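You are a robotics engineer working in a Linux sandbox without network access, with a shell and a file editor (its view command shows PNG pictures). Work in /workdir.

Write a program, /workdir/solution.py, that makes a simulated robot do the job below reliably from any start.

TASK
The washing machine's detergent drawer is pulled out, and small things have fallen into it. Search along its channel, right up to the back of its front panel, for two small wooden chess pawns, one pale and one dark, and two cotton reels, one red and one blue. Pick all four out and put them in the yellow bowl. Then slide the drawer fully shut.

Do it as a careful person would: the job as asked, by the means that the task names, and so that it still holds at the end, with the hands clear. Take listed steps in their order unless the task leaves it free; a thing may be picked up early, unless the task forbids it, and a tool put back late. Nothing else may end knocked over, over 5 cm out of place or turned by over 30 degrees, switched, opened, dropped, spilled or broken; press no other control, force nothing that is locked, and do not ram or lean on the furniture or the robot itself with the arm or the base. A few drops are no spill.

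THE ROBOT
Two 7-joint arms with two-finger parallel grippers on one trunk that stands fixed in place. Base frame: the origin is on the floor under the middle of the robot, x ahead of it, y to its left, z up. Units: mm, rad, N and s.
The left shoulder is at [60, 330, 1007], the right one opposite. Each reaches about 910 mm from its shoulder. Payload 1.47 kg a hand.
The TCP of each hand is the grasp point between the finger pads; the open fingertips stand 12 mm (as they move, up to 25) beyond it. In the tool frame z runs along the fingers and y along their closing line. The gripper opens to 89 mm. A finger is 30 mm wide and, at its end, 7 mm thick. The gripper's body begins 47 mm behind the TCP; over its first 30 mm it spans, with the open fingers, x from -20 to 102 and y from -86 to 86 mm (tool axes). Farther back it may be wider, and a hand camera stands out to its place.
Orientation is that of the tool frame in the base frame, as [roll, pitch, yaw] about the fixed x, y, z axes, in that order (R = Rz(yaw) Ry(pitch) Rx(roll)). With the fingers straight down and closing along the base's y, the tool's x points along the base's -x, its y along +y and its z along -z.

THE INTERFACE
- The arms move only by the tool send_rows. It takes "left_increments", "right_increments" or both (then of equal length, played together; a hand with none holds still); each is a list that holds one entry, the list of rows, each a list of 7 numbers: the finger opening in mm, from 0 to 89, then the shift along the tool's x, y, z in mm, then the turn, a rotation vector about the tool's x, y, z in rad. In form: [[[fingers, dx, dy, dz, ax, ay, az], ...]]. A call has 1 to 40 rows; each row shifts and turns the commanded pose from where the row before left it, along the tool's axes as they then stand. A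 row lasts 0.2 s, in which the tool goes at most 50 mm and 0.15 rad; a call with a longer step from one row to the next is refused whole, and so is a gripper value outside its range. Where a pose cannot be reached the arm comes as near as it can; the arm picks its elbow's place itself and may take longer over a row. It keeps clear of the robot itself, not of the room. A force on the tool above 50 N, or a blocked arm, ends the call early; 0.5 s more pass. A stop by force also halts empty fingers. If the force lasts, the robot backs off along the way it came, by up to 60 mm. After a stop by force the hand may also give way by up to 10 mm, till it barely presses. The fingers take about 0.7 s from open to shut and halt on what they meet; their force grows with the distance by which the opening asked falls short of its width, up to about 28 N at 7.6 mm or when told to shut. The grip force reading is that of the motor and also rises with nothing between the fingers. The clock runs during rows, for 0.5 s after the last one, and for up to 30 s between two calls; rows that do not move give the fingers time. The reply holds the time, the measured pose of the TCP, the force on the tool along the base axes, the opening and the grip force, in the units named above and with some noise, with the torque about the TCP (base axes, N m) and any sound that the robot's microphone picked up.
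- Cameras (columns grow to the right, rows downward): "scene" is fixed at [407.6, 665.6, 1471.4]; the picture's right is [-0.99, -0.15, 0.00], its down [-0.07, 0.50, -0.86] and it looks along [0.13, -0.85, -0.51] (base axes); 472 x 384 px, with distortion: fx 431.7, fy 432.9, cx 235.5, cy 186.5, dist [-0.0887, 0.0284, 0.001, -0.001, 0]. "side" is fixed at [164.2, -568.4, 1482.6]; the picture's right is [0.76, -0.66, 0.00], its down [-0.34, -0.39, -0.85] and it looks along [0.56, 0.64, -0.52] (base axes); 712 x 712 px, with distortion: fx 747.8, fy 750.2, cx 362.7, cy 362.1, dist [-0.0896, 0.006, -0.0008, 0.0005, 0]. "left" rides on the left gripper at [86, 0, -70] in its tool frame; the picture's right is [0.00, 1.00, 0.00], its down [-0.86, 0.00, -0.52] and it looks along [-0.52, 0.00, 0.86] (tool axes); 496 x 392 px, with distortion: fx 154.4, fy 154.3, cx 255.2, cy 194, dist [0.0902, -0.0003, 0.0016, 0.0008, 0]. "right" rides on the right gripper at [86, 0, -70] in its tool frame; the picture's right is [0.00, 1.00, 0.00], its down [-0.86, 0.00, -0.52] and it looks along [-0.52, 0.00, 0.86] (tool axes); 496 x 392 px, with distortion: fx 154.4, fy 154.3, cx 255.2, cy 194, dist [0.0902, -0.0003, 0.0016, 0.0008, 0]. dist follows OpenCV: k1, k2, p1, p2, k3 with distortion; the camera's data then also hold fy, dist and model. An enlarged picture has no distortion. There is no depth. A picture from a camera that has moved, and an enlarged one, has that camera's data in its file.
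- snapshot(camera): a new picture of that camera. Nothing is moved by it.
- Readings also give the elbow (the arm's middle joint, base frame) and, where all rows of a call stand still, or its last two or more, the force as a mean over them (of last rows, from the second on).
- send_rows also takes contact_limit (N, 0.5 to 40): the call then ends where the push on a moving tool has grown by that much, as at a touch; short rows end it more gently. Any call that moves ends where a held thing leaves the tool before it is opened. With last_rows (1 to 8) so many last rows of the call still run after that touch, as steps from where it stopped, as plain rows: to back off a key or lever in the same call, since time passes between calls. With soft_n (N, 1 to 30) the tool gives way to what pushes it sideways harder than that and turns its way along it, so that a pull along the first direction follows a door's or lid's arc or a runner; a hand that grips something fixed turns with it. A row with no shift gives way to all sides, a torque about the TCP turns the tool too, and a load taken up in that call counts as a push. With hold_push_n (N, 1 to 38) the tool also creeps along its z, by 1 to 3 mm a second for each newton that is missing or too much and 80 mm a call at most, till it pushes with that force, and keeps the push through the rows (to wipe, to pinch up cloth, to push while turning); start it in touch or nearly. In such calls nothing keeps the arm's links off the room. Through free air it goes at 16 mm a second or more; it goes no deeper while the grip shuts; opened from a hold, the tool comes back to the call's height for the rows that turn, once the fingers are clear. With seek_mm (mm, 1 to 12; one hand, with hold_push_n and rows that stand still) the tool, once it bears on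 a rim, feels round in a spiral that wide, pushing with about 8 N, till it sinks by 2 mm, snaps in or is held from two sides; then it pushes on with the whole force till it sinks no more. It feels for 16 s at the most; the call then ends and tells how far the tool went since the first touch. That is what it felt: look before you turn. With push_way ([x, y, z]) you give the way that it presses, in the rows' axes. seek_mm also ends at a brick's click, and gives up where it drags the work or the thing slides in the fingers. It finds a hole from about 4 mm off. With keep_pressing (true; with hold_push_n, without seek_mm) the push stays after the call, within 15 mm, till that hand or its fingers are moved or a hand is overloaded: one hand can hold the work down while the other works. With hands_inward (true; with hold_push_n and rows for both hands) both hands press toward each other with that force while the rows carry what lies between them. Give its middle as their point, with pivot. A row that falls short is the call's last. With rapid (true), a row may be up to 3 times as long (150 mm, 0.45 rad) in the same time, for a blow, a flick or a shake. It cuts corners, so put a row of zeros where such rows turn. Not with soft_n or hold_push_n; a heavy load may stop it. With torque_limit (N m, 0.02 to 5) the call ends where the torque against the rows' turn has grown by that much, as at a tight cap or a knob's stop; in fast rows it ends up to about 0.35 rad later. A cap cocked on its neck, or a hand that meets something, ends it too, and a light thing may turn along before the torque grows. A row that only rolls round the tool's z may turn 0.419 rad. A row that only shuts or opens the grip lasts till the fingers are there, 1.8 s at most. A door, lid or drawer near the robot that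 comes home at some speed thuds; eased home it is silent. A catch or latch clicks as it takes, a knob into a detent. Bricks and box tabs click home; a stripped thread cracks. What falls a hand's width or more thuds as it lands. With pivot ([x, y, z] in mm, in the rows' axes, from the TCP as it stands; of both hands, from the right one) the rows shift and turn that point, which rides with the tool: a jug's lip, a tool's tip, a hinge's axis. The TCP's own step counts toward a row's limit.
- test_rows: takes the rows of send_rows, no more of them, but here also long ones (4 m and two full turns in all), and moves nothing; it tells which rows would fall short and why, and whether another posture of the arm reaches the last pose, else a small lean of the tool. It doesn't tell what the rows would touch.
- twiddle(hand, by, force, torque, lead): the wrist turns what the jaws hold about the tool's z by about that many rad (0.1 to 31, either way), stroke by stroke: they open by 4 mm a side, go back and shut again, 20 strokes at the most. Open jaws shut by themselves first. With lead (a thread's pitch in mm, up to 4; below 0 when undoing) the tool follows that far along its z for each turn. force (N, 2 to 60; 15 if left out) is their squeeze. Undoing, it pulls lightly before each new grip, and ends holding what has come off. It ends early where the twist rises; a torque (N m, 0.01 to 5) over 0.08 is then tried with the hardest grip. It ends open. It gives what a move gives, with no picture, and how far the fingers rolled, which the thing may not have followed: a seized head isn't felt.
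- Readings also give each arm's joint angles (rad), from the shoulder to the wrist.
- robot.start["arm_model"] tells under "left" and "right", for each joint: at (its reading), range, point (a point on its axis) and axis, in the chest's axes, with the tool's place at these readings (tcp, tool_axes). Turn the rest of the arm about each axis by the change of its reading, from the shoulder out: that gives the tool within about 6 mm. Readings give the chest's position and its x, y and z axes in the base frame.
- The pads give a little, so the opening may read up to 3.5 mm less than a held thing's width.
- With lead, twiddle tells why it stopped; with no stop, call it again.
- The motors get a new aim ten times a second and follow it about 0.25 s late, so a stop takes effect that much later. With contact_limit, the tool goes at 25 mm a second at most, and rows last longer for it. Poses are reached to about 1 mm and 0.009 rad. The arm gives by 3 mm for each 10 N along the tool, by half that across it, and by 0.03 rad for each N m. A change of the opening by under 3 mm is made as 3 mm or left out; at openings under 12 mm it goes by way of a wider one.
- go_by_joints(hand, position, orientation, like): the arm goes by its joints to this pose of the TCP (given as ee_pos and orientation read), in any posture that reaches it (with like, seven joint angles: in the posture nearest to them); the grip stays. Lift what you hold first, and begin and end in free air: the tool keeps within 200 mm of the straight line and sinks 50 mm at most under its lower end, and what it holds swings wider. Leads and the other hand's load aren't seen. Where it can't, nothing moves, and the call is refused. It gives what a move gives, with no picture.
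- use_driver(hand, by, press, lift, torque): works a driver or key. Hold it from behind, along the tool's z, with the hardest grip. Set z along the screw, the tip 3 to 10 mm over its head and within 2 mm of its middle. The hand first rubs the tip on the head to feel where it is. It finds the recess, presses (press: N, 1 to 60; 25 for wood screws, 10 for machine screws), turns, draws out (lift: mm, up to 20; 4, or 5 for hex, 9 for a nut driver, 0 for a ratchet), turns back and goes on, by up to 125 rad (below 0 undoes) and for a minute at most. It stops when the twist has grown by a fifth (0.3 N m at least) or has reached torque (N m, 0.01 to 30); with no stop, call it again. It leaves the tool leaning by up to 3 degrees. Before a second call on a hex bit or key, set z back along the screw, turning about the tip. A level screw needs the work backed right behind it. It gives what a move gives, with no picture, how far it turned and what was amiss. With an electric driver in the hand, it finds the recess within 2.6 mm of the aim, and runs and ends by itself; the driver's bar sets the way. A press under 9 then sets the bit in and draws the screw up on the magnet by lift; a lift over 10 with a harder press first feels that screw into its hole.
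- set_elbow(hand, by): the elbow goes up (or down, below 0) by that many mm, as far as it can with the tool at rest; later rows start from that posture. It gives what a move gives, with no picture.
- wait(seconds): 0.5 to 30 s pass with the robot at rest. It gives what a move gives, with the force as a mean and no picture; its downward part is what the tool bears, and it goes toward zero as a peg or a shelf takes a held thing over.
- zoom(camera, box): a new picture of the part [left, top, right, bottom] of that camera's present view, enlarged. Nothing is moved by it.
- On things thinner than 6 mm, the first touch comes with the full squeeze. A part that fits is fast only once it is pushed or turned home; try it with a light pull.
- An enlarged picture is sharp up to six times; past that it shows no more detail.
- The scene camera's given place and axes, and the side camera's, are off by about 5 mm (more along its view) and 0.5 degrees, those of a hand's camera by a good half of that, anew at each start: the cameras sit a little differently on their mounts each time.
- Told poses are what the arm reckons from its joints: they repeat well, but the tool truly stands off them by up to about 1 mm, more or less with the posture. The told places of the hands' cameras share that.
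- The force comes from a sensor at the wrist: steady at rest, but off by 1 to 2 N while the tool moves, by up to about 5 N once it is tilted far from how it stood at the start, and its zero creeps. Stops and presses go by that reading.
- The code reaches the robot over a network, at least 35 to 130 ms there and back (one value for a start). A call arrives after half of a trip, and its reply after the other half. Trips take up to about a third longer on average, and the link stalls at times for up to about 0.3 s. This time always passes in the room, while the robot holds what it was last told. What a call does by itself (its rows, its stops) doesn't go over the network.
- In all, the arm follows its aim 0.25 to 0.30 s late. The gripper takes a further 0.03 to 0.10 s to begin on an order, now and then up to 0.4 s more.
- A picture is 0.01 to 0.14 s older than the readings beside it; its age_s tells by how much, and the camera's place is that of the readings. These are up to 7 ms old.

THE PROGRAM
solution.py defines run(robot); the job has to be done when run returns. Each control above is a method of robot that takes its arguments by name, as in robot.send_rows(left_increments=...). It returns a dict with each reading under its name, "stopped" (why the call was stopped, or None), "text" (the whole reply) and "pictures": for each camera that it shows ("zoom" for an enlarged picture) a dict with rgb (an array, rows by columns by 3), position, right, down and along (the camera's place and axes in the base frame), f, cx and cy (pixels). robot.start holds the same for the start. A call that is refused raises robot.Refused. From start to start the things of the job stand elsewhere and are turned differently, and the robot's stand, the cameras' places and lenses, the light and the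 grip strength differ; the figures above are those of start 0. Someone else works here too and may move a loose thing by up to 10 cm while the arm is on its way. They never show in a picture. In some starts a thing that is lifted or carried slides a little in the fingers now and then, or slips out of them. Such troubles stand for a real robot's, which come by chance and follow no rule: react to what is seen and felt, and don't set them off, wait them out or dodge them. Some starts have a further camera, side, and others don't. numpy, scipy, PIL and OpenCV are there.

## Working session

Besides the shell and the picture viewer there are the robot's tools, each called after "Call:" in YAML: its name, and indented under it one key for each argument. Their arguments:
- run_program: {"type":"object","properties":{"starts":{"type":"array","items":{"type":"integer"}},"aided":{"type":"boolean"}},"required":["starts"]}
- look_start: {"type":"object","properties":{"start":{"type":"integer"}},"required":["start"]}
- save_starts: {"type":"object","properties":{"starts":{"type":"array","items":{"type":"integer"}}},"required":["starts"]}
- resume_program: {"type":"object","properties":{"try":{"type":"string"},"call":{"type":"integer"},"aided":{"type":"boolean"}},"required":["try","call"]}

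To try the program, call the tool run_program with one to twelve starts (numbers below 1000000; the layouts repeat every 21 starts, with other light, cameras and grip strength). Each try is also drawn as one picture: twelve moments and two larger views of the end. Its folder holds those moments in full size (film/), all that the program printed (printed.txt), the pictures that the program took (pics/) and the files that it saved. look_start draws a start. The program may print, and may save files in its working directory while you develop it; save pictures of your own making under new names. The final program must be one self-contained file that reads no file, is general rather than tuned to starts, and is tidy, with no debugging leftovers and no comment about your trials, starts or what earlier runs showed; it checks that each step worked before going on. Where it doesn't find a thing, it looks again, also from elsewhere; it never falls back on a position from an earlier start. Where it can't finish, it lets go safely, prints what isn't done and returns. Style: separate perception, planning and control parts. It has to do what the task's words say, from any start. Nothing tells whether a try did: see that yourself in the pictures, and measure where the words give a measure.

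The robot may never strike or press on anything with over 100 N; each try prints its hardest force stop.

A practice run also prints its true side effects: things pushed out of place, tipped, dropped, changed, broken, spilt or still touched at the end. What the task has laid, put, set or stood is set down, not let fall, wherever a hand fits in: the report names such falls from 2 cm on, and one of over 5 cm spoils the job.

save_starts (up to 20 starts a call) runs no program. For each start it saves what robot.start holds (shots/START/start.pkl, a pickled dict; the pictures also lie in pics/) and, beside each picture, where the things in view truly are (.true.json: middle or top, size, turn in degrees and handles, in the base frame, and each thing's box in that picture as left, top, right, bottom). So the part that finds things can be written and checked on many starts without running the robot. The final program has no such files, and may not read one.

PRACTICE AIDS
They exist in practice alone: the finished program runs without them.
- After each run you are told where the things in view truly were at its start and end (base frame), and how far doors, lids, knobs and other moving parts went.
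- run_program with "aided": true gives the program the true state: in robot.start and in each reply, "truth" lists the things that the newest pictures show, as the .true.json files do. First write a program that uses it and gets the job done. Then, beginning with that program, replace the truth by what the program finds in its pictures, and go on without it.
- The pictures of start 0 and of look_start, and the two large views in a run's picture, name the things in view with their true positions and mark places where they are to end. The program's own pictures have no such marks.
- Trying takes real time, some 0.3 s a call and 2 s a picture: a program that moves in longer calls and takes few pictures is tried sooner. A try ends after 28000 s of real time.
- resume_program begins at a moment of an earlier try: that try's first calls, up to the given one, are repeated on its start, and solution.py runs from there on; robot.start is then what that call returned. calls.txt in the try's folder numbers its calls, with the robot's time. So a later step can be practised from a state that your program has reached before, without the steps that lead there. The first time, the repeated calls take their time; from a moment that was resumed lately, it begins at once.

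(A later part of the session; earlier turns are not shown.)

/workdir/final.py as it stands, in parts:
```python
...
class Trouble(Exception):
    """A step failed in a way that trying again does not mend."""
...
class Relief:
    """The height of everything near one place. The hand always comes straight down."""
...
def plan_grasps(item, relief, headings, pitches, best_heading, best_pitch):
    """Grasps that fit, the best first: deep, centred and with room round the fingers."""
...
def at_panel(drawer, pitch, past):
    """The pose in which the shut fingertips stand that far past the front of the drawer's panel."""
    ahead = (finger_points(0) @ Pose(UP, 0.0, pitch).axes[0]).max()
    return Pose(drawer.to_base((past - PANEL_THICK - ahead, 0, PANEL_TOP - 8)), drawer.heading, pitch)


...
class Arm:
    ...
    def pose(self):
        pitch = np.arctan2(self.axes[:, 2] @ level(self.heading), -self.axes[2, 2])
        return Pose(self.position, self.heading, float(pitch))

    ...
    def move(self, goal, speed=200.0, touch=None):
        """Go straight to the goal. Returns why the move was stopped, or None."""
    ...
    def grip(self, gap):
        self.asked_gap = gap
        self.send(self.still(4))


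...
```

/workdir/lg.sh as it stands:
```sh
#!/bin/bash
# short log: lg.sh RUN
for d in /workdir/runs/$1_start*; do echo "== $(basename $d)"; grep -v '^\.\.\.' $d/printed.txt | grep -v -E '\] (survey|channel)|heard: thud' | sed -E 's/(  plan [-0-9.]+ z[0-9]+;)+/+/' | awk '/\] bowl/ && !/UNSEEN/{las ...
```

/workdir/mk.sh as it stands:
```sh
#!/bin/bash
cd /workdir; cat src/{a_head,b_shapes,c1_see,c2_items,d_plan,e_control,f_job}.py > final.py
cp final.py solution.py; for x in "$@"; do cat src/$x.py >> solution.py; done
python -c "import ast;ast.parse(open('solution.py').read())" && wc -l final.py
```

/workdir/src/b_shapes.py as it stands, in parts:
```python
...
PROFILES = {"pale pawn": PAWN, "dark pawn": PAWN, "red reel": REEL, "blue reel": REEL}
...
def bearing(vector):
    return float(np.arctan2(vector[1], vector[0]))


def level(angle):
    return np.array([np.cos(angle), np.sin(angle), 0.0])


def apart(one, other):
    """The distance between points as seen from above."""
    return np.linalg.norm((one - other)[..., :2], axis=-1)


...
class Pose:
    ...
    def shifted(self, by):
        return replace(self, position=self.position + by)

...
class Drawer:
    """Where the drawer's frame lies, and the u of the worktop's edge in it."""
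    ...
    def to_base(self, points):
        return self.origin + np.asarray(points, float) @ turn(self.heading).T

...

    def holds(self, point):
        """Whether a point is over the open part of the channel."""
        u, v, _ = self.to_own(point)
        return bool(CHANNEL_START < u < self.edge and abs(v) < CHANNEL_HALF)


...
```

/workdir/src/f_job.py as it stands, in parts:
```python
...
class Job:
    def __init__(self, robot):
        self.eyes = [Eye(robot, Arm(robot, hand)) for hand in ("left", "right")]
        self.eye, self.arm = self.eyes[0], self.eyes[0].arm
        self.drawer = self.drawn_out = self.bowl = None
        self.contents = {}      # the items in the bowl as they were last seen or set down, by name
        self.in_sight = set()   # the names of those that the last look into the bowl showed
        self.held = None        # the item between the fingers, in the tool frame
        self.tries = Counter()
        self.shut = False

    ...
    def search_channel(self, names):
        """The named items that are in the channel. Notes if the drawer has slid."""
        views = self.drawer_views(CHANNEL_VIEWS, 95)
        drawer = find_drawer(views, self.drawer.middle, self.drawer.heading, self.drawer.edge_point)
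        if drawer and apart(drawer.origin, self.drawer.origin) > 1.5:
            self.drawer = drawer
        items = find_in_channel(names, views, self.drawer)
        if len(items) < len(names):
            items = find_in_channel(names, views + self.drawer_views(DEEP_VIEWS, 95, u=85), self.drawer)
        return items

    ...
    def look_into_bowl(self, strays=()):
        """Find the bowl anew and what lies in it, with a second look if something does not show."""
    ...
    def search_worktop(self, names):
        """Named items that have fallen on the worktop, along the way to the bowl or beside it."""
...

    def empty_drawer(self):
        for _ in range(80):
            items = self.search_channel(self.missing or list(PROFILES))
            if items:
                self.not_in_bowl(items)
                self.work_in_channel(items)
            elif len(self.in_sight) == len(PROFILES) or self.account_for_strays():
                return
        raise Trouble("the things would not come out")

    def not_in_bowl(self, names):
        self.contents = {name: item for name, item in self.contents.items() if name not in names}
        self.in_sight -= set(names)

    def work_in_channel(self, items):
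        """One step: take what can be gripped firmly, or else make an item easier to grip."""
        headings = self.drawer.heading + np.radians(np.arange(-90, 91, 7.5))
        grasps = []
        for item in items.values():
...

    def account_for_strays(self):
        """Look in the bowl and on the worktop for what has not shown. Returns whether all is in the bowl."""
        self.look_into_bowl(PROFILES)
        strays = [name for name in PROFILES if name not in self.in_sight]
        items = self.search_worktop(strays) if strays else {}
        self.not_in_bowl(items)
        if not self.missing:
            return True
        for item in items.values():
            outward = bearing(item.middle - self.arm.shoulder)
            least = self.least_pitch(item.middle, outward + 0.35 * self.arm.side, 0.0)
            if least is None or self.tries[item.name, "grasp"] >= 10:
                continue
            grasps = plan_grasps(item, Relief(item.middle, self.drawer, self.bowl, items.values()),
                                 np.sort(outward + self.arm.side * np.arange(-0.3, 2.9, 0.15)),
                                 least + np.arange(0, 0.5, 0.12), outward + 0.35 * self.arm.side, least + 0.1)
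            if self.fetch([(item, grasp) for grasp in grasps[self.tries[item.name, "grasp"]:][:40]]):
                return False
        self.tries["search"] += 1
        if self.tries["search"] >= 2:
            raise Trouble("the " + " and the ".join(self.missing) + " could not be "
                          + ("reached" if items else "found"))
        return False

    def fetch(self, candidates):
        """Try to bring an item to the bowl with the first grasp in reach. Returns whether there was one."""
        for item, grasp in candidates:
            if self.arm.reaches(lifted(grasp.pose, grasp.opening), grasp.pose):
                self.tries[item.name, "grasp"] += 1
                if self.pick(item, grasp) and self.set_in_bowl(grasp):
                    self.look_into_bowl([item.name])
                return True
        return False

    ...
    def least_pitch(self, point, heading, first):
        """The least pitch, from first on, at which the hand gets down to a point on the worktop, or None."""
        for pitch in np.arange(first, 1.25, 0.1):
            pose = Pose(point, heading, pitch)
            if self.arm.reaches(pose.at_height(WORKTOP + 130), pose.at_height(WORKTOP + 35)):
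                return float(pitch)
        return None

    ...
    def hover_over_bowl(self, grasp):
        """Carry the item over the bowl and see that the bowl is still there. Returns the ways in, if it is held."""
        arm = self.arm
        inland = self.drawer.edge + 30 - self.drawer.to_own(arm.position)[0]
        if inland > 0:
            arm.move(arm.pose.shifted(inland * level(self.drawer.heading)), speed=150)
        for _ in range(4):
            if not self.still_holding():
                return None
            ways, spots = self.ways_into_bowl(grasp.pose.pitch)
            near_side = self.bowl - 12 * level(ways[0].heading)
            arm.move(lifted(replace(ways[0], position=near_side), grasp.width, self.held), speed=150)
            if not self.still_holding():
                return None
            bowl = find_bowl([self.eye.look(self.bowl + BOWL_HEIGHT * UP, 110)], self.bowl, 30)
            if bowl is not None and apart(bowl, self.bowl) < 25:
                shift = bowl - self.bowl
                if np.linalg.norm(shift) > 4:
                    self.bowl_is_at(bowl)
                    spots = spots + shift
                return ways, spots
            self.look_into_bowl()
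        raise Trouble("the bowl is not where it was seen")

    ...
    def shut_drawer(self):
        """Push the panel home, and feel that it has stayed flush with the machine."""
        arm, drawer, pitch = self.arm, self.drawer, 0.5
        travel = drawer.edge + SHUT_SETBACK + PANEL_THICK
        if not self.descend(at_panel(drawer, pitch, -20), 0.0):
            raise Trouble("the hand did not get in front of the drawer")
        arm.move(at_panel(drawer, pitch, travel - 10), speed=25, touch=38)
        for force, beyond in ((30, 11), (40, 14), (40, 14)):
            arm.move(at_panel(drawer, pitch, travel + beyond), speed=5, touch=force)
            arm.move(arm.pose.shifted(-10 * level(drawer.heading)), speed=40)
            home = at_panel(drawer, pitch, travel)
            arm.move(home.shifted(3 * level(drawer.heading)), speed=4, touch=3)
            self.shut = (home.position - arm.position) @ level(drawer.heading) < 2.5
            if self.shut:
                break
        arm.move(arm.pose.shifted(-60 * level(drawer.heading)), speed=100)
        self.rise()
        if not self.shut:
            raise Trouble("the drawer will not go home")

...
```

Call:
run_program:
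  starts: [8]

```text
start 8: the program ran to its end; ended at 664 s after 446 calls; force stops 0; side effects: none; picture: runs/016_start8/film.png
truly, at the start (base frame, mm): chess pawn middle [410.0, -41.0, 780.0], turned 26.0 degrees; cereal bowl middle [829.0, 23.0, 940.0], turned -167.0 degrees; chess pawn middle [420.0, 52.0, 780.0], turned 163.0 degrees; cotton reel middle [468.0, -28.0, 784.0], turned -94.0 degrees; cotton reel middle [472.0, 32.0, 784.0], turned -94.0 degrees; detergent drawer middle [426.0, 7.0, 780.0], slid to 130.0 (shut 0.0, open 130.0)
truly, at the end (base frame, mm): chess pawn middle [843.0, 10.0, 938.0], turned 23.0 degrees; cereal bowl middle [829.0, 23.0, 940.0], turned -166.0 degrees; chess pawn middle [842.0, 39.0, 937.0], turned 156.0 degrees; cotton reel middle [865.0, 24.0, 942.0], turned 177.0 degrees; cotton reel middle [820.0, 21.0, 941.0], turned -122.0 degrees; detergent drawer middle [556.0, -1.0, 780.0], slid to -0.0 (shut 0.0, open 130.0); washing machine delay button middle [493.0, -188.0, 752.0], slid to -0.0 (shut 0.0, open 2.0); washing machine speed button middle [489.0, -252.0, 752.0], slid to -0.0 (shut 0.0, open 2.0); washing machine start button middle [485.0, -317.0, 752.0], slid to -0.0 (shut 0.0, open 2.0)
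truly, parts that move: detergent drawer slides from 0 (shut) to 130 (open) mm: 130 at the start, -0 to 130 on the way, -0 at the end; washing machine delay button slides from 0 (shut) to 2 (open) mm: -0 at the start, -0 to -0 on the way, -0 at the end; washing machine speed button slides from 0 (shut) to 2 (open) mm: -0 at the start, -0 to -0 on the way, -0 at the end; washing machine start button slides from 0 (shut) to 2 (open) mm: -0 at the start, -0 to -0 on the way, -0 at the end; washer door turns from 0 (shut) to 125 (open) degrees: 0 at the start, 0 to 0 on the way, 0 at the end; washing machine programme dial turns from 0 (shut) to 315 (open) degrees: 0 at the start, 0 to 0 on the way, 0 at the end; kitchen tap lever turns from 0 (shut) to 28 (open) degrees: -0 at the start, -0 to -0 on the way, -0 at the end; tap spout turns from 0 (shut) to 85 (open) degrees: 0 at the start, 0 to 0 on the way, 0 at the end
............................................................................................................................................................................................................................................................................................................................................................................................................................................................................................................................................................................................................................................................................................................................................................................................................................................................................................................................................................................................................................................................................................................................................................................................................................................................................................................................................................................................................................................................................................................................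.......................................................................................................................................................................................................................................................................................................................................................................................................................................................................................................................................................................................................................................................................................................................................................................................................................................................................................................................................................................................................................................................................
```

```bash
cd /workdir && ./lg.sh 016
```

```text
== 016_start8
[29] left drawer [424.8   8.2] -3.6 112.5 cal [ 4.8  4.1 -2.   1.8 -2.8 -0.4]
[57] PICK FAILED blue reel h38 p15 c3.0 w30.0 b10.5 36.7
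[80] pick red reel h-38 p15 c3.0 w30.0 b9.0 29.7
[85]   STOP stopped in row 8 (left hand): the held thing left the tool; the commanded pose is now the measured one 0.0
The red reel has slipped out of the fingers.
[123] drag pale pawn
[150] pick pale pawn h0 p10 c4.0 w18.0 b9.4 17.6
+[164]   set [445, 31, 944] low 3.5 p0.88 h-0.04 17.6 [0.6 0.8 0.9]
[207] drag dark pawn
[234] pick dark pawn h0 p10 c3.0 w18.0 b9.4 17.1
+[247]   set [441, 62, 954] low 14.1 p0.97 h-0.03 16.8 [ 1.1 -0.1  1.1]
[299] JOG
[343] JOG
[389] JOG
[432] JOG
[477] JOG
[509] drag blue reel
[535] pick blue reel h30 p20 c4.0 w30.0 b9.0 29.1
+[547]   set [415, 38, 952] low 7.1 p0.95 h-0.03 29.1 [0.5 0.  0.5]
[591] WORKTOP 76 red[223,28,925]t90
[605] pick red reel h30 p0 c4.0 w48.0 b12.0 47.9
+[616]   set [465, 45, 954] low 22.3 p0.90 h-0.03 47.9 [0.5 0.  0.2]
[624] bowl 79 [429, 43, 910] pale[451,27,930]t123 dark[442,56,937]t0 blue[422,40,941]t0 red[477,44,932]t90 
[658]   shut gap 2.2 True
Done: both pawns and both reels are in the bowl, and the drawer is shut.
```

```bash
cd /workdir; grep -v '^\.\.\.' runs/016_start8/printed.txt | cut -c1-190; ls runs | tail -3
```

```text
[1] survey 1 [394.0, 9.0, 0.0]
[6] survey 2 [823.0, 24.0, 910.0]
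[29] left drawer [424.8   8.2] -3.6 112.5 cal [ 4.8  4.1 -2.   1.8 -2.8 -0.4]
[36] channel 9 112.5 red[74,-30,784]t0 blue[74,30,784]t0 pale[17,-47,780]t0 dark[21,47,780]t0
[57] PICK FAILED blue reel h38 p15 c3.0 w30.0 b10.5 36.7
[62] channel 11 112.5 red[74,-30,784]t0 blue[139,33,784]t0 pale[17,-48,780]t0 dark[21,47,780]t0
[80] pick red reel h-38 p15 c3.0 w30.0 b9.0 29.7
[85]   STOP stopped in row 8 (left hand): the held thing left the tool; the commanded pose is now the measured one 0.0
The red reel has slipped out of the fingers.
[97] channel 15 112.5 blue[137,33,784]t0 pale[17,-47,780]t0 dark[20,47,780]t0
[123] drag pale pawn
[132] channel 19 112.5 blue[139,32,784]t0 pale[33,-31,780]t0 dark[20,47,780]t0
[150] pick pale pawn h0 p10 c4.0 w18.0 b9.4 17.6
  plan 4.7 z960;[164]   set [445, 31, 944] low 3.5 p0.88 h-0.04 17.6 [0.6 0.8 0.9]
[172] bowl 22 [430, 44, 910] pale[455,34,937]t0 
[183] channel 26 112.5 blue[138,32,784]t0 dark[20,47,780]t0
[207] drag dark pawn
[218] channel 30 111.0 blue[139,32,784]t0 dark[30,33,780]t0
[234] pick dark pawn h0 p10 c3.0 w18.0 b9.4 17.1
  plan 17.1 z965;[247]   set [441, 62, 954] low 14.1 p0.97 h-0.03 16.8 [ 1.1 -0.1  1.1]
[255] bowl 33 [430, 43, 910] pale[455,32,937]t0 dark[448,59,937]t0 
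[266] channel 37 111.0 blue[138,33,784]t0
[299] JOG
[309] channel 41 112.4 blue[127,32,784]t0
[343] JOG
[352] channel 45 112.4 blue[117,32,784]t0
[389] JOG
[398] channel 49 112.4 blue[108,32,784]t0
[432] JOG
[442] channel 53 112.4 blue[98,32,784]t0
[477] JOG
[487] channel 57 112.4 blue[87,33,784]t0
[509] drag blue reel
[519] channel 61 112.4 blue[78,26,784]t0
[535] pick blue reel h30 p20 c4.0 w30.0 b9.0 29.1
  plan 18.2 z973;[547]   set [415, 38, 952] low 7.1 p0.95 h-0.03 29.1 [0.5 0.  0.5]
[555] bowl 64 [429, 43, 910] pale[449,35,939]t8 dark[446,57,937]t0 blue[423,40,941]t0 
[566] channel 68 112.4 
[581] bowl 72 [430, 43, 910] pale[450,34,939]t8 dark[446,57,937]t0 blue[423,40,941]t0 
[591] WORKTOP 76 red[223,28,925]t90
[605] pick red reel h30 p0 c4.0 w48.0 b12.0 47.9
  plan 30.4 z968;[616]   set [465, 45, 954] low 22.3 p0.90 h-0.03 47.9 [0.5 0.  0.2]
[624] bowl 79 [429, 43, 910] pale[451,27,930]t123 dark[442,56,937]t0 blue[422,40,941]t0 red[477,44,932]t90 
[634] channel 83 112.4 
[658]   shut gap 2.2 True
Done: both pawns and both reels are in the bowl, and the drawer is shut.
015_start8
015_start9
016_start8
```

View /workdir/runs/016_start8/film.png

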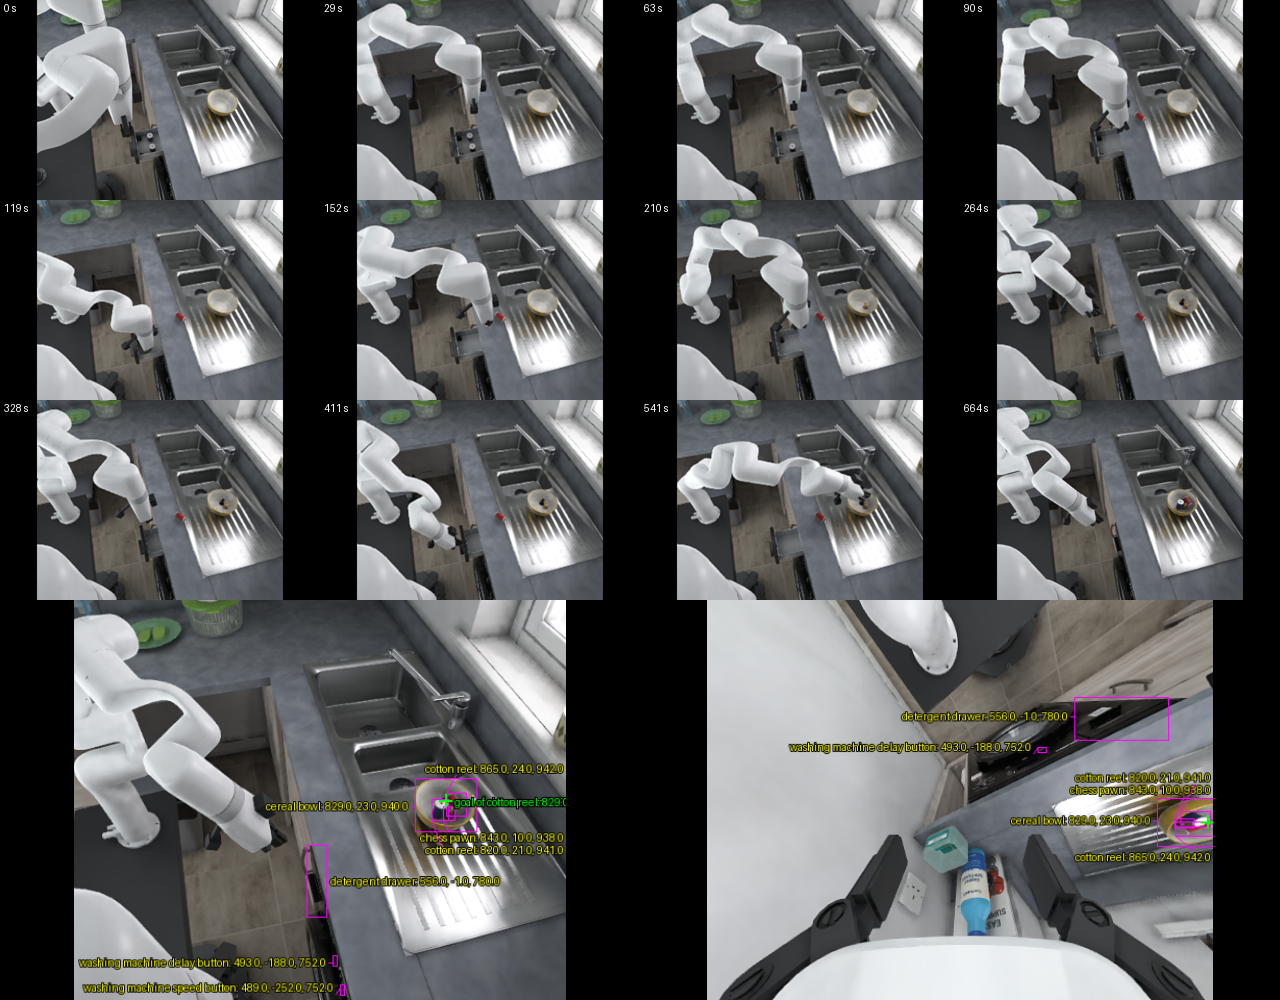

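```bash
cd /workdir && python - <<'E'
p='src/f_job.py'; s=open(p).read()
s=s.replace('''        self.tries = Counter()
''','''        self.slipped = None     # the name of an item that has just slipped out of them
        self.tries = Counter()
''')
old=s[s.index("    def empty_drawer("):s.index("    def not_in_bowl(")]
s=s.replace(old,'''    def empty_drawer(self):
        for _ in range(80):
            items = self.search_channel(self.missing or list(PROFILES))
            self.not_in_bowl(items)
            slipped, self.slipped = self.slipped, None
            if slipped in self.missing and slipped not in items:
                self.recover([slipped])
            elif items:
                self.work_in_channel(items)
            elif not self.recover([name for name in PROFILES if name not in self.in_sight]):
                if not self.missing:
                    return
                self.tries["search"] += 1
                if self.tries["search"] == 2:
                    break
        raise Trouble("something could not be found or reached")

''')
old=s[s.index("    def account_for_strays("):s.index("    def fetch(")]
s=s.replace(old,'''    def recover(self, names):
        """Look for these in the bowl, then on the worktop. Returns whether it went to fetch one from there."""
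        if names:
            self.look_into_bowl(names)
        strays = [name for name in names if name not in self.in_sight]
        items = self.search_worktop(strays) if strays else {}
        self.not_in_bowl(items)
        for item in items.values():
            outward, failures = bearing(item.middle - self.arm.shoulder), self.tries[item.name, "grasp"]
            least = self.least_pitch(item.middle, outward + 0.35 * self.arm.side, 0.0)
            if least is None or failures >= 10:
                continue
            grasps = plan_grasps(item, Relief(item.middle, self.drawer, self.bowl, items.values()),
                                 np.sort(outward + self.arm.side * np.arange(-0.3, 2.9, 0.15)),
                                 least + np.arange(0, 0.5, 0.12),
                                 outward + self.arm.side * (0.35 + 0.5 * np.sin(2 * failures)), least + 0.1)
            if self.fetch([(item, grasp) for grasp in grasps[:60]]):
                return True
        return False

''')
s=s.replace('''            self.held = None
            self.arm.grip(40.0)
''','''            self.slipped, self.held = self.held.name, None
''')
s=s.replace('''        if drawer and apart(drawer.origin, self.drawer.origin) > 1.5:
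            self.drawer = drawer
''','''        if drawer and abs(drawer.edge - self.drawer.edge) > 2.2:
            self.drawer = self.drawn_out.slid_in(self.drawn_out.edge - drawer.edge)
''')
s=s.replace("inland * level(self.drawer.heading)), speed=150)","inland * level(self.drawer.heading)), speed=100)")
s=s.replace("grasp.width, self.held), speed=150)","grasp.width, self.held), speed=100)")
old=s[s.index("        for force, beyond in ((30, 11)"):s.index("        arm.move(arm.pose.shifted(-60 * level")]
s=s.replace(old,'''        home, proud = at_panel(drawer, pitch, travel), np.inf
        for force, beyond in ((30, 11), (40, 14), (40, 14)):
            arm.move(at_panel(drawer, pitch, travel + beyond), speed=5, touch=force)
            arm.move(arm.pose.shifted(-10 * level(drawer.heading)), speed=40)
            arm.move(at_panel(drawer, pitch, travel + 3), speed=4, touch=3)
            before, proud = proud, (home.position - arm.position) @ level(drawer.heading)
            self.shut = proud < 1.8 or (proud < 4 and abs(proud - before) < 0.6)
            if self.shut:
                break
''')
open(p,'w').write(s)
p='src/b_shapes.py'; s=open(p).read()
s=s.replace('''    def holds(self, point):''','''    def slid_in(self, by):
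        return Drawer(self.to_base((by, 0, 0)), self.heading, self.edge - by)

    def holds(self, point):''')
open(p,'w').write(s)
E
./mk.sh z_dev; sed -n '/def still_holding/,/def drag/p' src/f_job.py
```

```text
1292 final.py
    def still_holding(self):
        if self.held and self.arm.gap < 6:
            print(f"The {self.held.name} has slipped out of the fingers.")
            self.slipped, self.held = self.held.name, None
        return self.held is not None

    def pick(self, item, grasp):
        arm = self.arm
        if self.descend(grasp.pose, grasp.opening):
            arm.grip(0.0)
            if max(grasp.width - 7, 8) < arm.gap < grasp.width + 3:
                held = item.moved(arm.axes.T, -arm.axes.T @ arm.position)
                self.held = held.moved(np.eye(3), -held.middle * (0, 1, 0))
            else:
                arm.grip(grasp.opening)
        self.rise()
        return self.still_holding()

    def drag(self, item, items):
```

Call:
run_program:
  starts: [11,2,4,5,6,7,9,12]

```text
start 11: the program ran to its end; ended at 431 s after 223 calls; force stops 0; side effects: none; picture: runs/017_start11/film.png
truly, at the start (base frame, mm): chess pawn middle [354.0, -110.0, 780.0], turned -16.0 degrees; cereal bowl middle [657.0, -94.0, 940.0], turned -69.0 degrees; chess pawn middle [370.0, -40.0, 780.0], turned -93.0 degrees; cotton reel middle [423.0, -89.0, 784.0], turned 17.0 degrees; cotton reel middle [413.0, -38.0, 784.0], turned -93.0 degrees; detergent drawer middle [367.0, -63.0, 780.0], slid to 130.0 (shut 0.0, open 130.0)
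truly, at the end (base frame, mm): chess pawn middle [687.0, -94.0, 929.0], turned -46.0 degrees; cereal bowl middle [657.0, -94.0, 940.0], turned -69.0 degrees; chess pawn middle [662.0, -117.0, 937.0], turned -114.0 degrees; cotton reel middle [670.0, -78.0, 941.0], turned 27.0 degrees; cotton reel middle [637.0, -90.0, 941.0], turned -133.0 degrees; detergent drawer middle [497.0, -69.0, 780.0], slid to -0.0 (shut 0.0, open 130.0); washing machine delay button middle [438.0, -257.0, 752.0], slid to -0.0 (shut 0.0, open 2.0); washing machine speed button middle [434.0, -322.0, 752.0], slid to -0.0 (shut 0.0, open 2.0); washing machine start button middle [431.0, -387.0, 752.0], slid to -0.0 (shut 0.0, open 2.0)
truly, parts that move: detergent drawer slides from 0 (shut) to 130 (open) mm: 130 at the start, -0 to 130 on the way, -0 at the end; washing machine delay button slides from 0 (shut) to 2 (open) mm: -0 at the start, -0 to -0 on the way, -0 at the end; washing machine speed button slides from 0 (shut) to 2 (open) mm: -0 at the start, -0 to -0 on the way, -0 at the end; washing machine start button slides from 0 (shut) to 2 (open) mm: -0 at the start, -0 to -0 on the way, -0 at the end; washing machine programme dial turns from 0 (shut) to 315 (open) degrees: 0 at the start, 0 to 0 on the way, 0 at the end; washer door turns from 0 (shut) to 125 (open) degrees: 0 at the start, 0 to 0 on the way, 0 at the end; kitchen tap lever turns from 0 (shut) to 28 (open) degrees: -0 at the start, -0 to -0 on the way, -0 at the end
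................................................................................................................................................................................................................................................................................................................................................................................................................................................................................................................................................................................................................................................................................................................................................................................................................................................................................................................................................................................................................................................................................................................................................................................................................................................................................................................................................................................................................................................................................................................................................................................................................................................................................................................................................................................................................................................................................................................................................................................................................................................................................................................................................................................................................................................................................................................................................................................................................................................................................................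...................................................................................................

start 2: the program ran to its end; ended at 286 s after 203 calls; force stops 0; side effects: chess pawn was let fall 2 cm into its place; picture: runs/017_start2/film.png
truly, at the start (base frame, mm): chess pawn middle [383.0, 27.0, 780.0], turned -89.0 degrees; cereal bowl middle [760.0, 58.0, 940.0], turned -12.0 degrees; chess pawn middle [382.0, 77.0, 780.0], turned -89.0 degrees; cotton reel middle [426.0, 23.0, 784.0], turned -89.0 degrees; cotton reel middle [425.0, 83.0, 784.0], turned -89.0 degrees; detergent drawer middle [381.0, 55.0, 780.0], slid to 130.0 (shut 0.0, open 130.0)
truly, at the end (base frame, mm): chess pawn middle [766.0, 76.0, 937.0], turned -45.0 degrees; cereal bowl middle [760.0, 58.0, 940.0], turned -12.0 degrees; chess pawn middle [783.0, 78.0, 942.0], turned -70.0 degrees; cotton reel middle [779.0, 43.0, 941.0], turned -54.0 degrees; cotton reel middle [750.0, 49.0, 941.0], turned -125.0 degrees; detergent drawer middle [511.0, 57.0, 780.0], slid to -0.0 (shut 0.0, open 130.0); washing machine delay button middle [465.0, -134.0, 752.0], slid to -0.0 (shut 0.0, open 2.0); washing machine speed button middle [466.0, -199.0, 752.0], slid to -0.0 (shut 0.0, open 2.0); washing machine start button middle [468.0, -264.0, 752.0], slid to -0.0 (shut 0.0, open 2.0)
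truly, parts that move: detergent drawer slides from 0 (shut) to 130 (open) mm: 130 at the start, -0 to 130 on the way, -0 at the end; washing machine delay button slides from 0 (shut) to 2 (open) mm: -0 at the start, -0 to -0 on the way, -0 at the end; washing machine speed button slides from 0 (shut) to 2 (open) mm: -0 at the start, -0 to -0 on the way, -0 at the end; washing machine start button slides from 0 (shut) to 2 (open) mm: -0 at the start, -0 to -0 on the way, -0 at the end; washing machine programme dial turns from 0 (shut) to 315 (open) degrees: 0 at the start, 0 to 0 on the way, 0 at the end; washer door turns from 0 (shut) to 125 (open) degrees: 0 at the start, 0 to 0 on the way, 0 at the end; kitchen tap lever turns from 0 (shut) to 28 (open) degrees: -0 at the start, -0 to -0 on the way, -0 at the end; tap spout turns from 0 (shut) to 85 (open) degrees: 0 at the start, 0 to 0 on the way, 0 at the end
............................................................................................................................................................................................................................................................................................................................................................................................................................................................................................................................................................................................................................................................................................................................................................................................................................................................................................................................................................................................................................................................................................................................................................................................................................................................................................................................................................................................................................................................................................................................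.......................................................................................................................................................................................................................................................................................................................................................................................................................................................................................................................................................................................................................................................................................................................................................................................................................................................................................................................................................................................................................................................................

start 4: the program ran to its end; ended at 262 s after 144 calls; force stops 0; side effects: none; picture: runs/017_start4/film.png
truly, at the start (base frame, mm): chess pawn middle [343.0, 104.0, 780.0], turned -85.0 degrees; cereal bowl middle [584.0, 105.0, 940.0], turned -86.0 degrees; chess pawn middle [339.0, 154.0, 780.0], turned -85.0 degrees; cotton reel middle [386.0, 103.0, 784.0], turned -85.0 degrees; cotton reel middle [381.0, 163.0, 784.0], turned -85.0 degrees; detergent drawer middle [339.0, 131.0, 780.0], slid to 130.0 (shut 0.0, open 130.0); washing machine delay button middle [435.0, -52.0, 752.0], slid to -0.0 (shut 0.0, open 2.0); washing machine speed button middle [440.0, -116.0, 752.0], slid to -0.0 (shut 0.0, open 2.0);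 washing machine start button middle [445.0, -181.0, 752.0], slid to -0.0 (shut 0.0, open 2.0)
truly, at the end (base frame, mm): chess pawn middle [589.0, 116.0, 929.0], turned -61.0 degrees; cereal bowl middle [586.0, 107.0, 940.0], turned -87.0 degrees; chess pawn middle [585.0, 132.0, 937.0], turned -66.0 degrees; cotton reel middle [607.0, 98.0, 941.0], turned -1.0 degrees; cotton reel middle [571.0, 92.0, 941.0], turned -110.0 degrees; detergent drawer middle [469.0, 142.0, 780.0], slid to -0.0 (shut 0.0, open 130.0); washing machine delay button middle [435.0, -52.0, 752.0], slid to -0.0 (shut 0.0, open 2.0); washing machine speed button middle [440.0, -116.0, 752.0], slid to -0.0 (shut 0.0, open 2.0); washing machine start button middle [445.0, -181.0, 752.0], slid to -0.0 (shut 0.0, open 2.0); laundry capsule middle [528.0, -470.0, 944.0], turned -85.0 degrees; laundry capsule middle [532.0, -520.0, 944.0], turned -85.0 degrees; laundry capsule middle [528.0, -470.0, 924.0], turned -85.0 degrees; laundry capsule tub middle [553.0, -493.0, 952.0], turned -85.0 degrees
truly, parts that move: detergent drawer slides from 0 (shut) to 130 (open) mm: 130 at the start, -0 to 130 on the way, -0 at the end; washing machine delay button slides from 0 (shut) to 2 (open) mm: -0 at the start, -0 to -0 on the way, -0 at the end; washing machine speed button slides from 0 (shut) to 2 (open) mm: -0 at the start, -0 to -0 on the way, -0 at the end; washing machine start button slides from 0 (shut) to 2 (open) mm: -0 at the start, -0 to -0 on the way, -0 at the end; washing machine programme dial turns from 0 (shut) to 315 (open) degrees: 0 at the start, 0 to 0 on the way, 0 at the end; washer door turns from 0 (shut) to 125 (open) degrees: 0 at the start, 0 to 0 on the way, 0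 at the end
....................................................................................................................................................................................................................................................................................................................................................................................................................................................................................................................................................................................................................................................................................................................................................................................................................................................................................................................................................................................................................................................................................................................................................................................................................................................................................................................................................................................................................................................................................................................................................................................................................................................................................................................................................................................................................................................................................................................................................................................................................................................................................................................................................................................................................................................................................................................................................................................................................................................................................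...............................................................................................................

start 5: the program ran to its end; ended at 277 s after 147 calls; force stops 0; side effects: none; picture: runs/017_start5/film.png
truly, at the start (base frame, mm): chess pawn middle [352.0, 78.0, 780.0], turned -88.0 degrees; cereal bowl middle [628.0, 161.0, 940.0], turned -92.0 degrees; chess pawn middle [351.0, 128.0, 780.0], turned -88.0 degrees; cotton reel middle [395.0, 75.0, 784.0], turned -88.0 degrees; cotton reel middle [394.0, 135.0, 784.0], turned -88.0 degrees; detergent drawer middle [350.0, 106.0, 780.0], slid to 130.0 (shut 0.0, open 130.0)
truly, at the end (base frame, mm): chess pawn middle [626.0, 185.0, 939.0], turned -30.0 degrees; cereal bowl middle [628.0, 162.0, 940.0], turned -92.0 degrees; chess pawn middle [648.0, 176.0, 939.0], turned -31.0 degrees; cotton reel middle [646.0, 151.0, 941.0], turned 4.0 degrees; cotton reel middle [610.0, 154.0, 941.0], turned -123.0 degrees; detergent drawer middle [480.0, 109.0, 780.0], slid to -0.0 (shut 0.0, open 130.0); washing machine delay button middle [435.0, -82.0, 752.0], slid to -0.0 (shut 0.0, open 2.0); washing machine speed button middle [437.0, -147.0, 752.0], slid to -0.0 (shut 0.0, open 2.0); washing machine start button middle [439.0, -212.0, 752.0], slid to -0.0 (shut 0.0, open 2.0); laundry capsule middle [505.0, -506.0, 944.0], turned -88.0 degrees; laundry capsule middle [505.0, -506.0, 924.0], turned -88.0 degrees; laundry capsule middle [507.0, -556.0, 944.0], turned -88.0 degrees; laundry capsule tub middle [529.0, -530.0, 952.0], turned -88.0 degrees; fabric softener bottle middle [643.0, -482.0, 1045.0], turned -98.0 degrees
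truly, parts that move: detergent drawer slides from 0 (shut) to 130 (open) mm: 130 at the start, -0 to 130 on the way, -0 at the end; washing machine delay button slides from 0 (shut) to 2 (open) mm: -0 at the start, -0 to -0 on the way, -0 at the end; washing machine speed button slides from 0 (shut) to 2 (open) mm: -0 at the start, -0 to -0 on the way, -0 at the end; washing machine start button slides from 0 (shut) to 2 (open) mm: -0 at the start, -0 to -0 on the way, -0 at the end; washing machine programme dial turns from 0 (shut) to 315 (open) degrees: 0 at the start, 0 to 0 on the way, 0 at the end; washer door turns from 0 (shut) to 125 (open) degrees: 0 at the start, 0 to 0 on the way, 0 at the end; kitchen tap lever turns from 0 (shut) to 28 (open) degrees: -0 at the start, -0 to -0 on the way, -0 at the end; tap spout turns from 0 (shut) to 85 (open) degrees: 0 at the start, 0 to 0 on the way, 0 at the end
............................................................................................................................................................................................................................................................................................................................................................................................................................................................................................................................................................................................................................................................................................................................................................................................................................................................................................................................................................................................................................................................................................................................................................................................................................................................................................................................................................................................................................................................................................................................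.......................................................................................................................................................................................................................................................................................................................................................................................................................................................................................................................................................................................................................................................................................................................................................................................................................................................................................................................................................................................................................................................................

start 6: the program ran to its end; ended at 282 s after 194 calls; force stops 0; side effects: none; picture: runs/017_start6/film.png
truly, at the start (base frame, mm): chess pawn middle [326.0, -36.0, 780.0], turned -93.0 degrees; cereal bowl middle [791.0, -77.0, 940.0], turned 178.0 degrees; chess pawn middle [329.0, 14.0, 780.0], turned -93.0 degrees; cotton reel middle [369.0, -43.0, 784.0], turned -93.0 degrees; cotton reel middle [372.0, 17.0, 784.0], turned -93.0 degrees; detergent drawer middle [327.0, -8.0, 780.0], slid to 130.0 (shut 0.0, open 130.0)
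truly, at the end (base frame, mm): chess pawn middle [764.0, -80.0, 937.0], turned -96.0 degrees; cereal bowl middle [787.0, -77.0, 940.0], turned -177.0 degrees; chess pawn middle [804.0, -51.0, 943.0], turned -101.0 degrees; cotton reel middle [790.0, -63.0, 932.0], turned -120.0 degrees; cotton reel middle [793.0, -97.0, 941.0], turned -123.0 degrees; detergent drawer middle [456.0, -16.0, 780.0], slid to -0.0 (shut 0.0, open 130.0); washing machine delay button middle [396.0, -203.0, 752.0], slid to -0.0 (shut 0.0, open 2.0); washing machine speed button middle [393.0, -268.0, 752.0], slid to -0.0 (shut 0.0, open 2.0); washing machine start button middle [389.0, -333.0, 752.0], slid to -0.0 (shut 0.0, open 2.0)
truly, parts that move: detergent drawer slides from 0 (shut) to 130 (open) mm: 130 at the start, -0 to 130 on the way, -0 at the end; washing machine delay button slides from 0 (shut) to 2 (open) mm: -0 at the start, -0 to -0 on the way, -0 at the end; washing machine speed button slides from 0 (shut) to 2 (open) mm: -0 at the start, -0 to -0 on the way, -0 at the end; washing machine start button slides from 0 (shut) to 2 (open) mm: -0 at the start, -0 to -0 on the way, -0 at the end; washing machine programme dial turns from 0 (shut) to 315 (open) degrees: 0 at the start, 0 to 0 on the way, 0 at the end; washer door turns from 0 (shut) to 125 (open) degrees: 0 at the start, 0 to 0 on the way, 0 at the end; kitchen tap lever turns from 0 (shut) to 28 (open) degrees: -0 at the start, -0 to -0 on the way, -0 at the end
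................................................................................................................................................................................................................................................................................................................................................................................................................................................................................................................................................................................................................................................................................................................................................................................................................................................................................................................................................................................................................................................................................................................................................................................................................................................................................................................................................................................................................................................................................................................................................................................................................................................................................................................................................................................................................................................................................................................................................................................................................................................................................................................................................................................................................................................................................................................................................................................................................................................................................................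...................................................................................................

start 7: the program ran to its end; ended at 304 s after 211 calls; force stops 0; side effects: none; picture: runs/017_start7/film.png
truly, at the start (base frame, mm): chess pawn middle [295.0, 151.0, 780.0], turned -85.0 degrees; cereal bowl middle [677.0, 18.0, 940.0], turned 125.0 degrees; chess pawn middle [291.0, 201.0, 780.0], turned -85.0 degrees; cotton reel middle [338.0, 150.0, 784.0], turned -85.0 degrees; cotton reel middle [333.0, 210.0, 784.0], turned -85.0 degrees; detergent drawer middle [291.0, 179.0, 780.0], slid to 130.0 (shut 0.0, open 130.0)
truly, at the end (base frame, mm): chess pawn middle [669.0, -5.0, 927.0], turned 4.0 degrees; cereal bowl middle [677.0, 20.0, 940.0], turned 126.0 degrees; chess pawn middle [674.0, 48.0, 941.0], turned -88.0 degrees; cotton reel middle [657.0, 17.0, 941.0], turned -32.0 degrees; cotton reel middle [700.0, 19.0, 941.0], turned -126.0 degrees; detergent drawer middle [421.0, 190.0, 780.0], slid to -0.0 (shut 0.0, open 130.0); washing machine delay button middle [388.0, -4.0, 752.0], slid to -0.0 (shut 0.0, open 2.0); washing machine speed button middle [394.0, -68.0, 752.0], slid to -0.0 (shut 0.0, open 2.0); laundry capsule middle [485.0, -422.0, 944.0], turned -85.0 degrees; laundry capsule middle [489.0, -472.0, 944.0], turned -85.0 degrees; laundry capsule middle [485.0, -422.0, 924.0], turned -85.0 degrees; laundry capsule tub middle [510.0, -445.0, 952.0], turned -85.0 degrees; fabric softener bottle middle [621.0, -389.0, 1045.0], turned -95.0 degrees; washing machine start button middle [400.0, -133.0, 752.0], slid to -0.0 (shut 0.0, open 2.0); laundry capsule middle [531.0, -418.0, 924.0], turned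 -85.0 degrees; laundry capsule middle [535.0, -467.0, 924.0], turned -85.0 degrees
truly, parts that move: detergent drawer slides from 0 (shut) to 130 (open) mm: 130 at the start, -0 to 130 on the way, -0 at the end; washing machine delay button slides from 0 (shut) to 2 (open) mm: -0 at the start, -0 to -0 on the way, -0 at the end; washing machine speed button slides from 0 (shut) to 2 (open) mm: -0 at the start, -0 to -0 on the way, -0 at the end; washing machine start button slides from 0 (shut) to 2 (open) mm: -0 at the start, -0 to -0 on the way, -0 at the end; washer door turns from 0 (shut) to 125 (open) degrees: 0 at the start, 0 to 0 on the way, 0 at the end; washing machine programme dial turns from 0 (shut) to 315 (open) degrees: 0 at the start, 0 to 0 on the way, 0 at the end
..............................................................................................................................................................................................................................................................................................................................................................................................................................................................................................................................................................................................................................................................................................................................................................................................................................................................................................................................................................................................................................................................................................................................................................................................................................................................................................................................................................................................................................................................................................................................................................................................................................................................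.....................................................................................................................................................................................................................................................................................................................................................................................................................................................................................................................................................................................................................................................................................................................................................................................................................................................................................................................................

start 9: the program ran to its end; ended at 255 s after 180 calls; force stops 0; side effects: none; picture: runs/017_start9/film.png
truly, at the start (base frame, mm): chess pawn middle [311.0, 29.0, 780.0], turned -96.0 degrees; cereal bowl middle [681.0, 5.0, 940.0], turned -121.0 degrees; chess pawn middle [316.0, 78.0, 780.0], turned -96.0 degrees; cotton reel middle [353.0, 19.0, 784.0], turned -96.0 degrees; cotton reel middle [360.0, 79.0, 784.0], turned -96.0 degrees; detergent drawer middle [313.0, 56.0, 780.0], slid to 130.0 (shut 0.0, open 130.0)
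truly, at the end (base frame, mm): chess pawn middle [667.0, 26.0, 937.0], turned -124.0 degrees; cereal bowl middle [681.0, 5.0, 940.0], turned -121.0 degrees; chess pawn middle [690.0, 27.0, 939.0], turned -83.0 degrees; cotton reel middle [705.0, 4.0, 941.0], turned -30.0 degrees; cotton reel middle [663.0, -5.0, 941.0], turned -135.0 degrees; detergent drawer middle [442.0, 42.0, 780.0], slid to -0.0 (shut 0.0, open 130.0); washing machine delay button middle [371.0, -142.0, 752.0], slid to -0.0 (shut 0.0, open 2.0); washing machine speed button middle [364.0, -207.0, 752.0], slid to -0.0 (shut 0.0, open 2.0); fabric softener bottle middle [522.0, -566.0, 1045.0], turned -106.0 degrees; laundry capsule middle [382.0, -571.0, 944.0], turned -96.0 degrees; laundry capsule tub middle [402.0, -598.0, 952.0], turned -96.0 degrees; washing machine start button middle [357.0, -271.0, 752.0], slid to -0.0 (shut 0.0, open 2.0); laundry capsule middle [377.0, -620.0, 944.0], turned -96.0 degrees; laundry capsule middle [428.0, -576.0, 924.0], turned -96.0 degrees; cookery book middle [583.0, -583.0, 1035.0], turned -96.0 degrees
truly, parts that move: detergent drawer slides from 0 (shut) to 130 (open) mm: 130 at the start, -0 to 130 on the way, -0 at the end; washing machine delay button slides from 0 (shut) to 2 (open) mm: -0 at the start, -0 to -0 on the way, -0 at the end; washing machine speed button slides from 0 (shut) to 2 (open) mm: -0 at the start, -0 to -0 on the way, -0 at the end; washing machine start button slides from 0 (shut) to 2 (open) mm: -0 at the start, -0 to -0 on the way, -0 at the end; washing machine programme dial turns from 0 (shut) to 315 (open) degrees: 0 at the start, 0 to 0 on the way, 0 at the end; washer door turns from 0 (shut) to 125 (open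) degrees: 0 at the start, 0 to 0 on the way, 0 at the end; kitchen tap lever turns from 0 (shut) to 28 (open) degrees: -0 at the start, -0 to -0 on the way, -0 at the end
....................................................................................................................................................................................................................................................................................................................................................................................................................................................................................................................................................................................................................................................................................................................................................................................................................................................................................................................................................................................................................................................................................................................................................................................................................................................................................................................................................................................................................................................................................................................................................................................................................................................................................................................................................................................................................................................................................................................................................................................................................................................................................................................................................................................................................................................................................................................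...............................................................................................................................................................................................................................................................................

start 12: the program ran to its end; ended at 375 s after 196 calls; force stops 0; side effects: none; picture: runs/017_start12/film.png
truly, at the start (base frame, mm): chess pawn middle [307.0, 82.0, 780.0], turned -106.0 degrees; cereal bowl middle [584.0, 2.0, 940.0], turned 60.0 degrees; chess pawn middle [318.0, 134.0, 780.0], turned -93.0 degrees; cotton reel middle [358.0, 77.0, 784.0], turned -93.0 degrees; cotton reel middle [361.0, 137.0, 784.0], turned -93.0 degrees; detergent drawer middle [316.0, 111.0, 780.0], slid to 130.0 (shut 0.0, open 130.0)
truly, at the end (base frame, mm): chess pawn middle [576.0, 21.0, 937.0], turned -115.0 degrees; cereal bowl middle [584.0, 2.0, 940.0], turned 60.0 degrees; chess pawn middle [573.0, -17.0, 937.0], turned -76.0 degrees; cotton reel middle [602.0, -8.0, 941.0], turned -39.0 degrees; cotton reel middle [557.0, 4.0, 947.0], turned -53.0 degrees; detergent drawer middle [446.0, 104.0, 780.0], slid to -0.0 (shut 0.0, open 130.0); washing machine delay button middle [385.0, -83.0, 752.0], slid to -0.0 (shut 0.0, open 2.0); washing machine speed button middle [381.0, -148.0, 752.0], slid to -0.0 (shut 0.0, open 2.0); laundry capsule middle [419.0, -511.0, 944.0], turned -93.0 degrees; fabric softener bottle middle [558.0, -498.0, 1045.0], turned -103.0 degrees; laundry capsule middle [419.0, -511.0, 924.0], turned -93.0 degrees; laundry capsule middle [416.0, -561.0, 944.0], turned -93.0 degrees; laundry capsule tub middle [441.0, -537.0, 952.0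], turned -93.0 degrees; laundry capsule middle [465.0, -513.0, 924.0], turned -93.0 degrees; washing machine start button middle [378.0, -213.0, 752.0], slid to -0.0 (shut 0.0, open 2.0); cookery book middle [620.0, -512.0, 1035.0], turned -93.0 degrees
truly, parts that move: detergent drawer slides from 0 (shut) to 130 (open) mm: 130 at the start, -0 to 130 on the way, -0 at the end; washing machine delay button slides from 0 (shut) to 2 (open) mm: -0 at the start, -0 to -0 on the way, -0 at the end; washing machine speed button slides from 0 (shut) to 2 (open) mm: -0 at the start, -0 to -0 on the way, -0 at the end; washing machine start button slides from 0 (shut) to 2 (open) mm: -0 at the start, -0 to -0 on the way, -0 at the end; washing machine programme dial turns from 0 (shut) to 315 (open) degrees: 0 at the start, 0 to 0 on the way, 0 at the end; washer door turns from 0 (shut) to 125 (open) degrees: 0 at the start, 0 to 0 on the way, 0 at the end
...................................................................................................................................................................................................................................................................................................................................................................................................................................................................................................................................................................................................................................................................................................................................................................................................................................................................................................................................................................................................................................................................................................................................................................................................................................................................................................................................................................................................................................................................................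................................................................................................................................................................................................................................................................................................................................................................................................................................................................................................................................................................................................................................................................................................................................................................................................................................................................................................................................................................................................................................................................................................................
```

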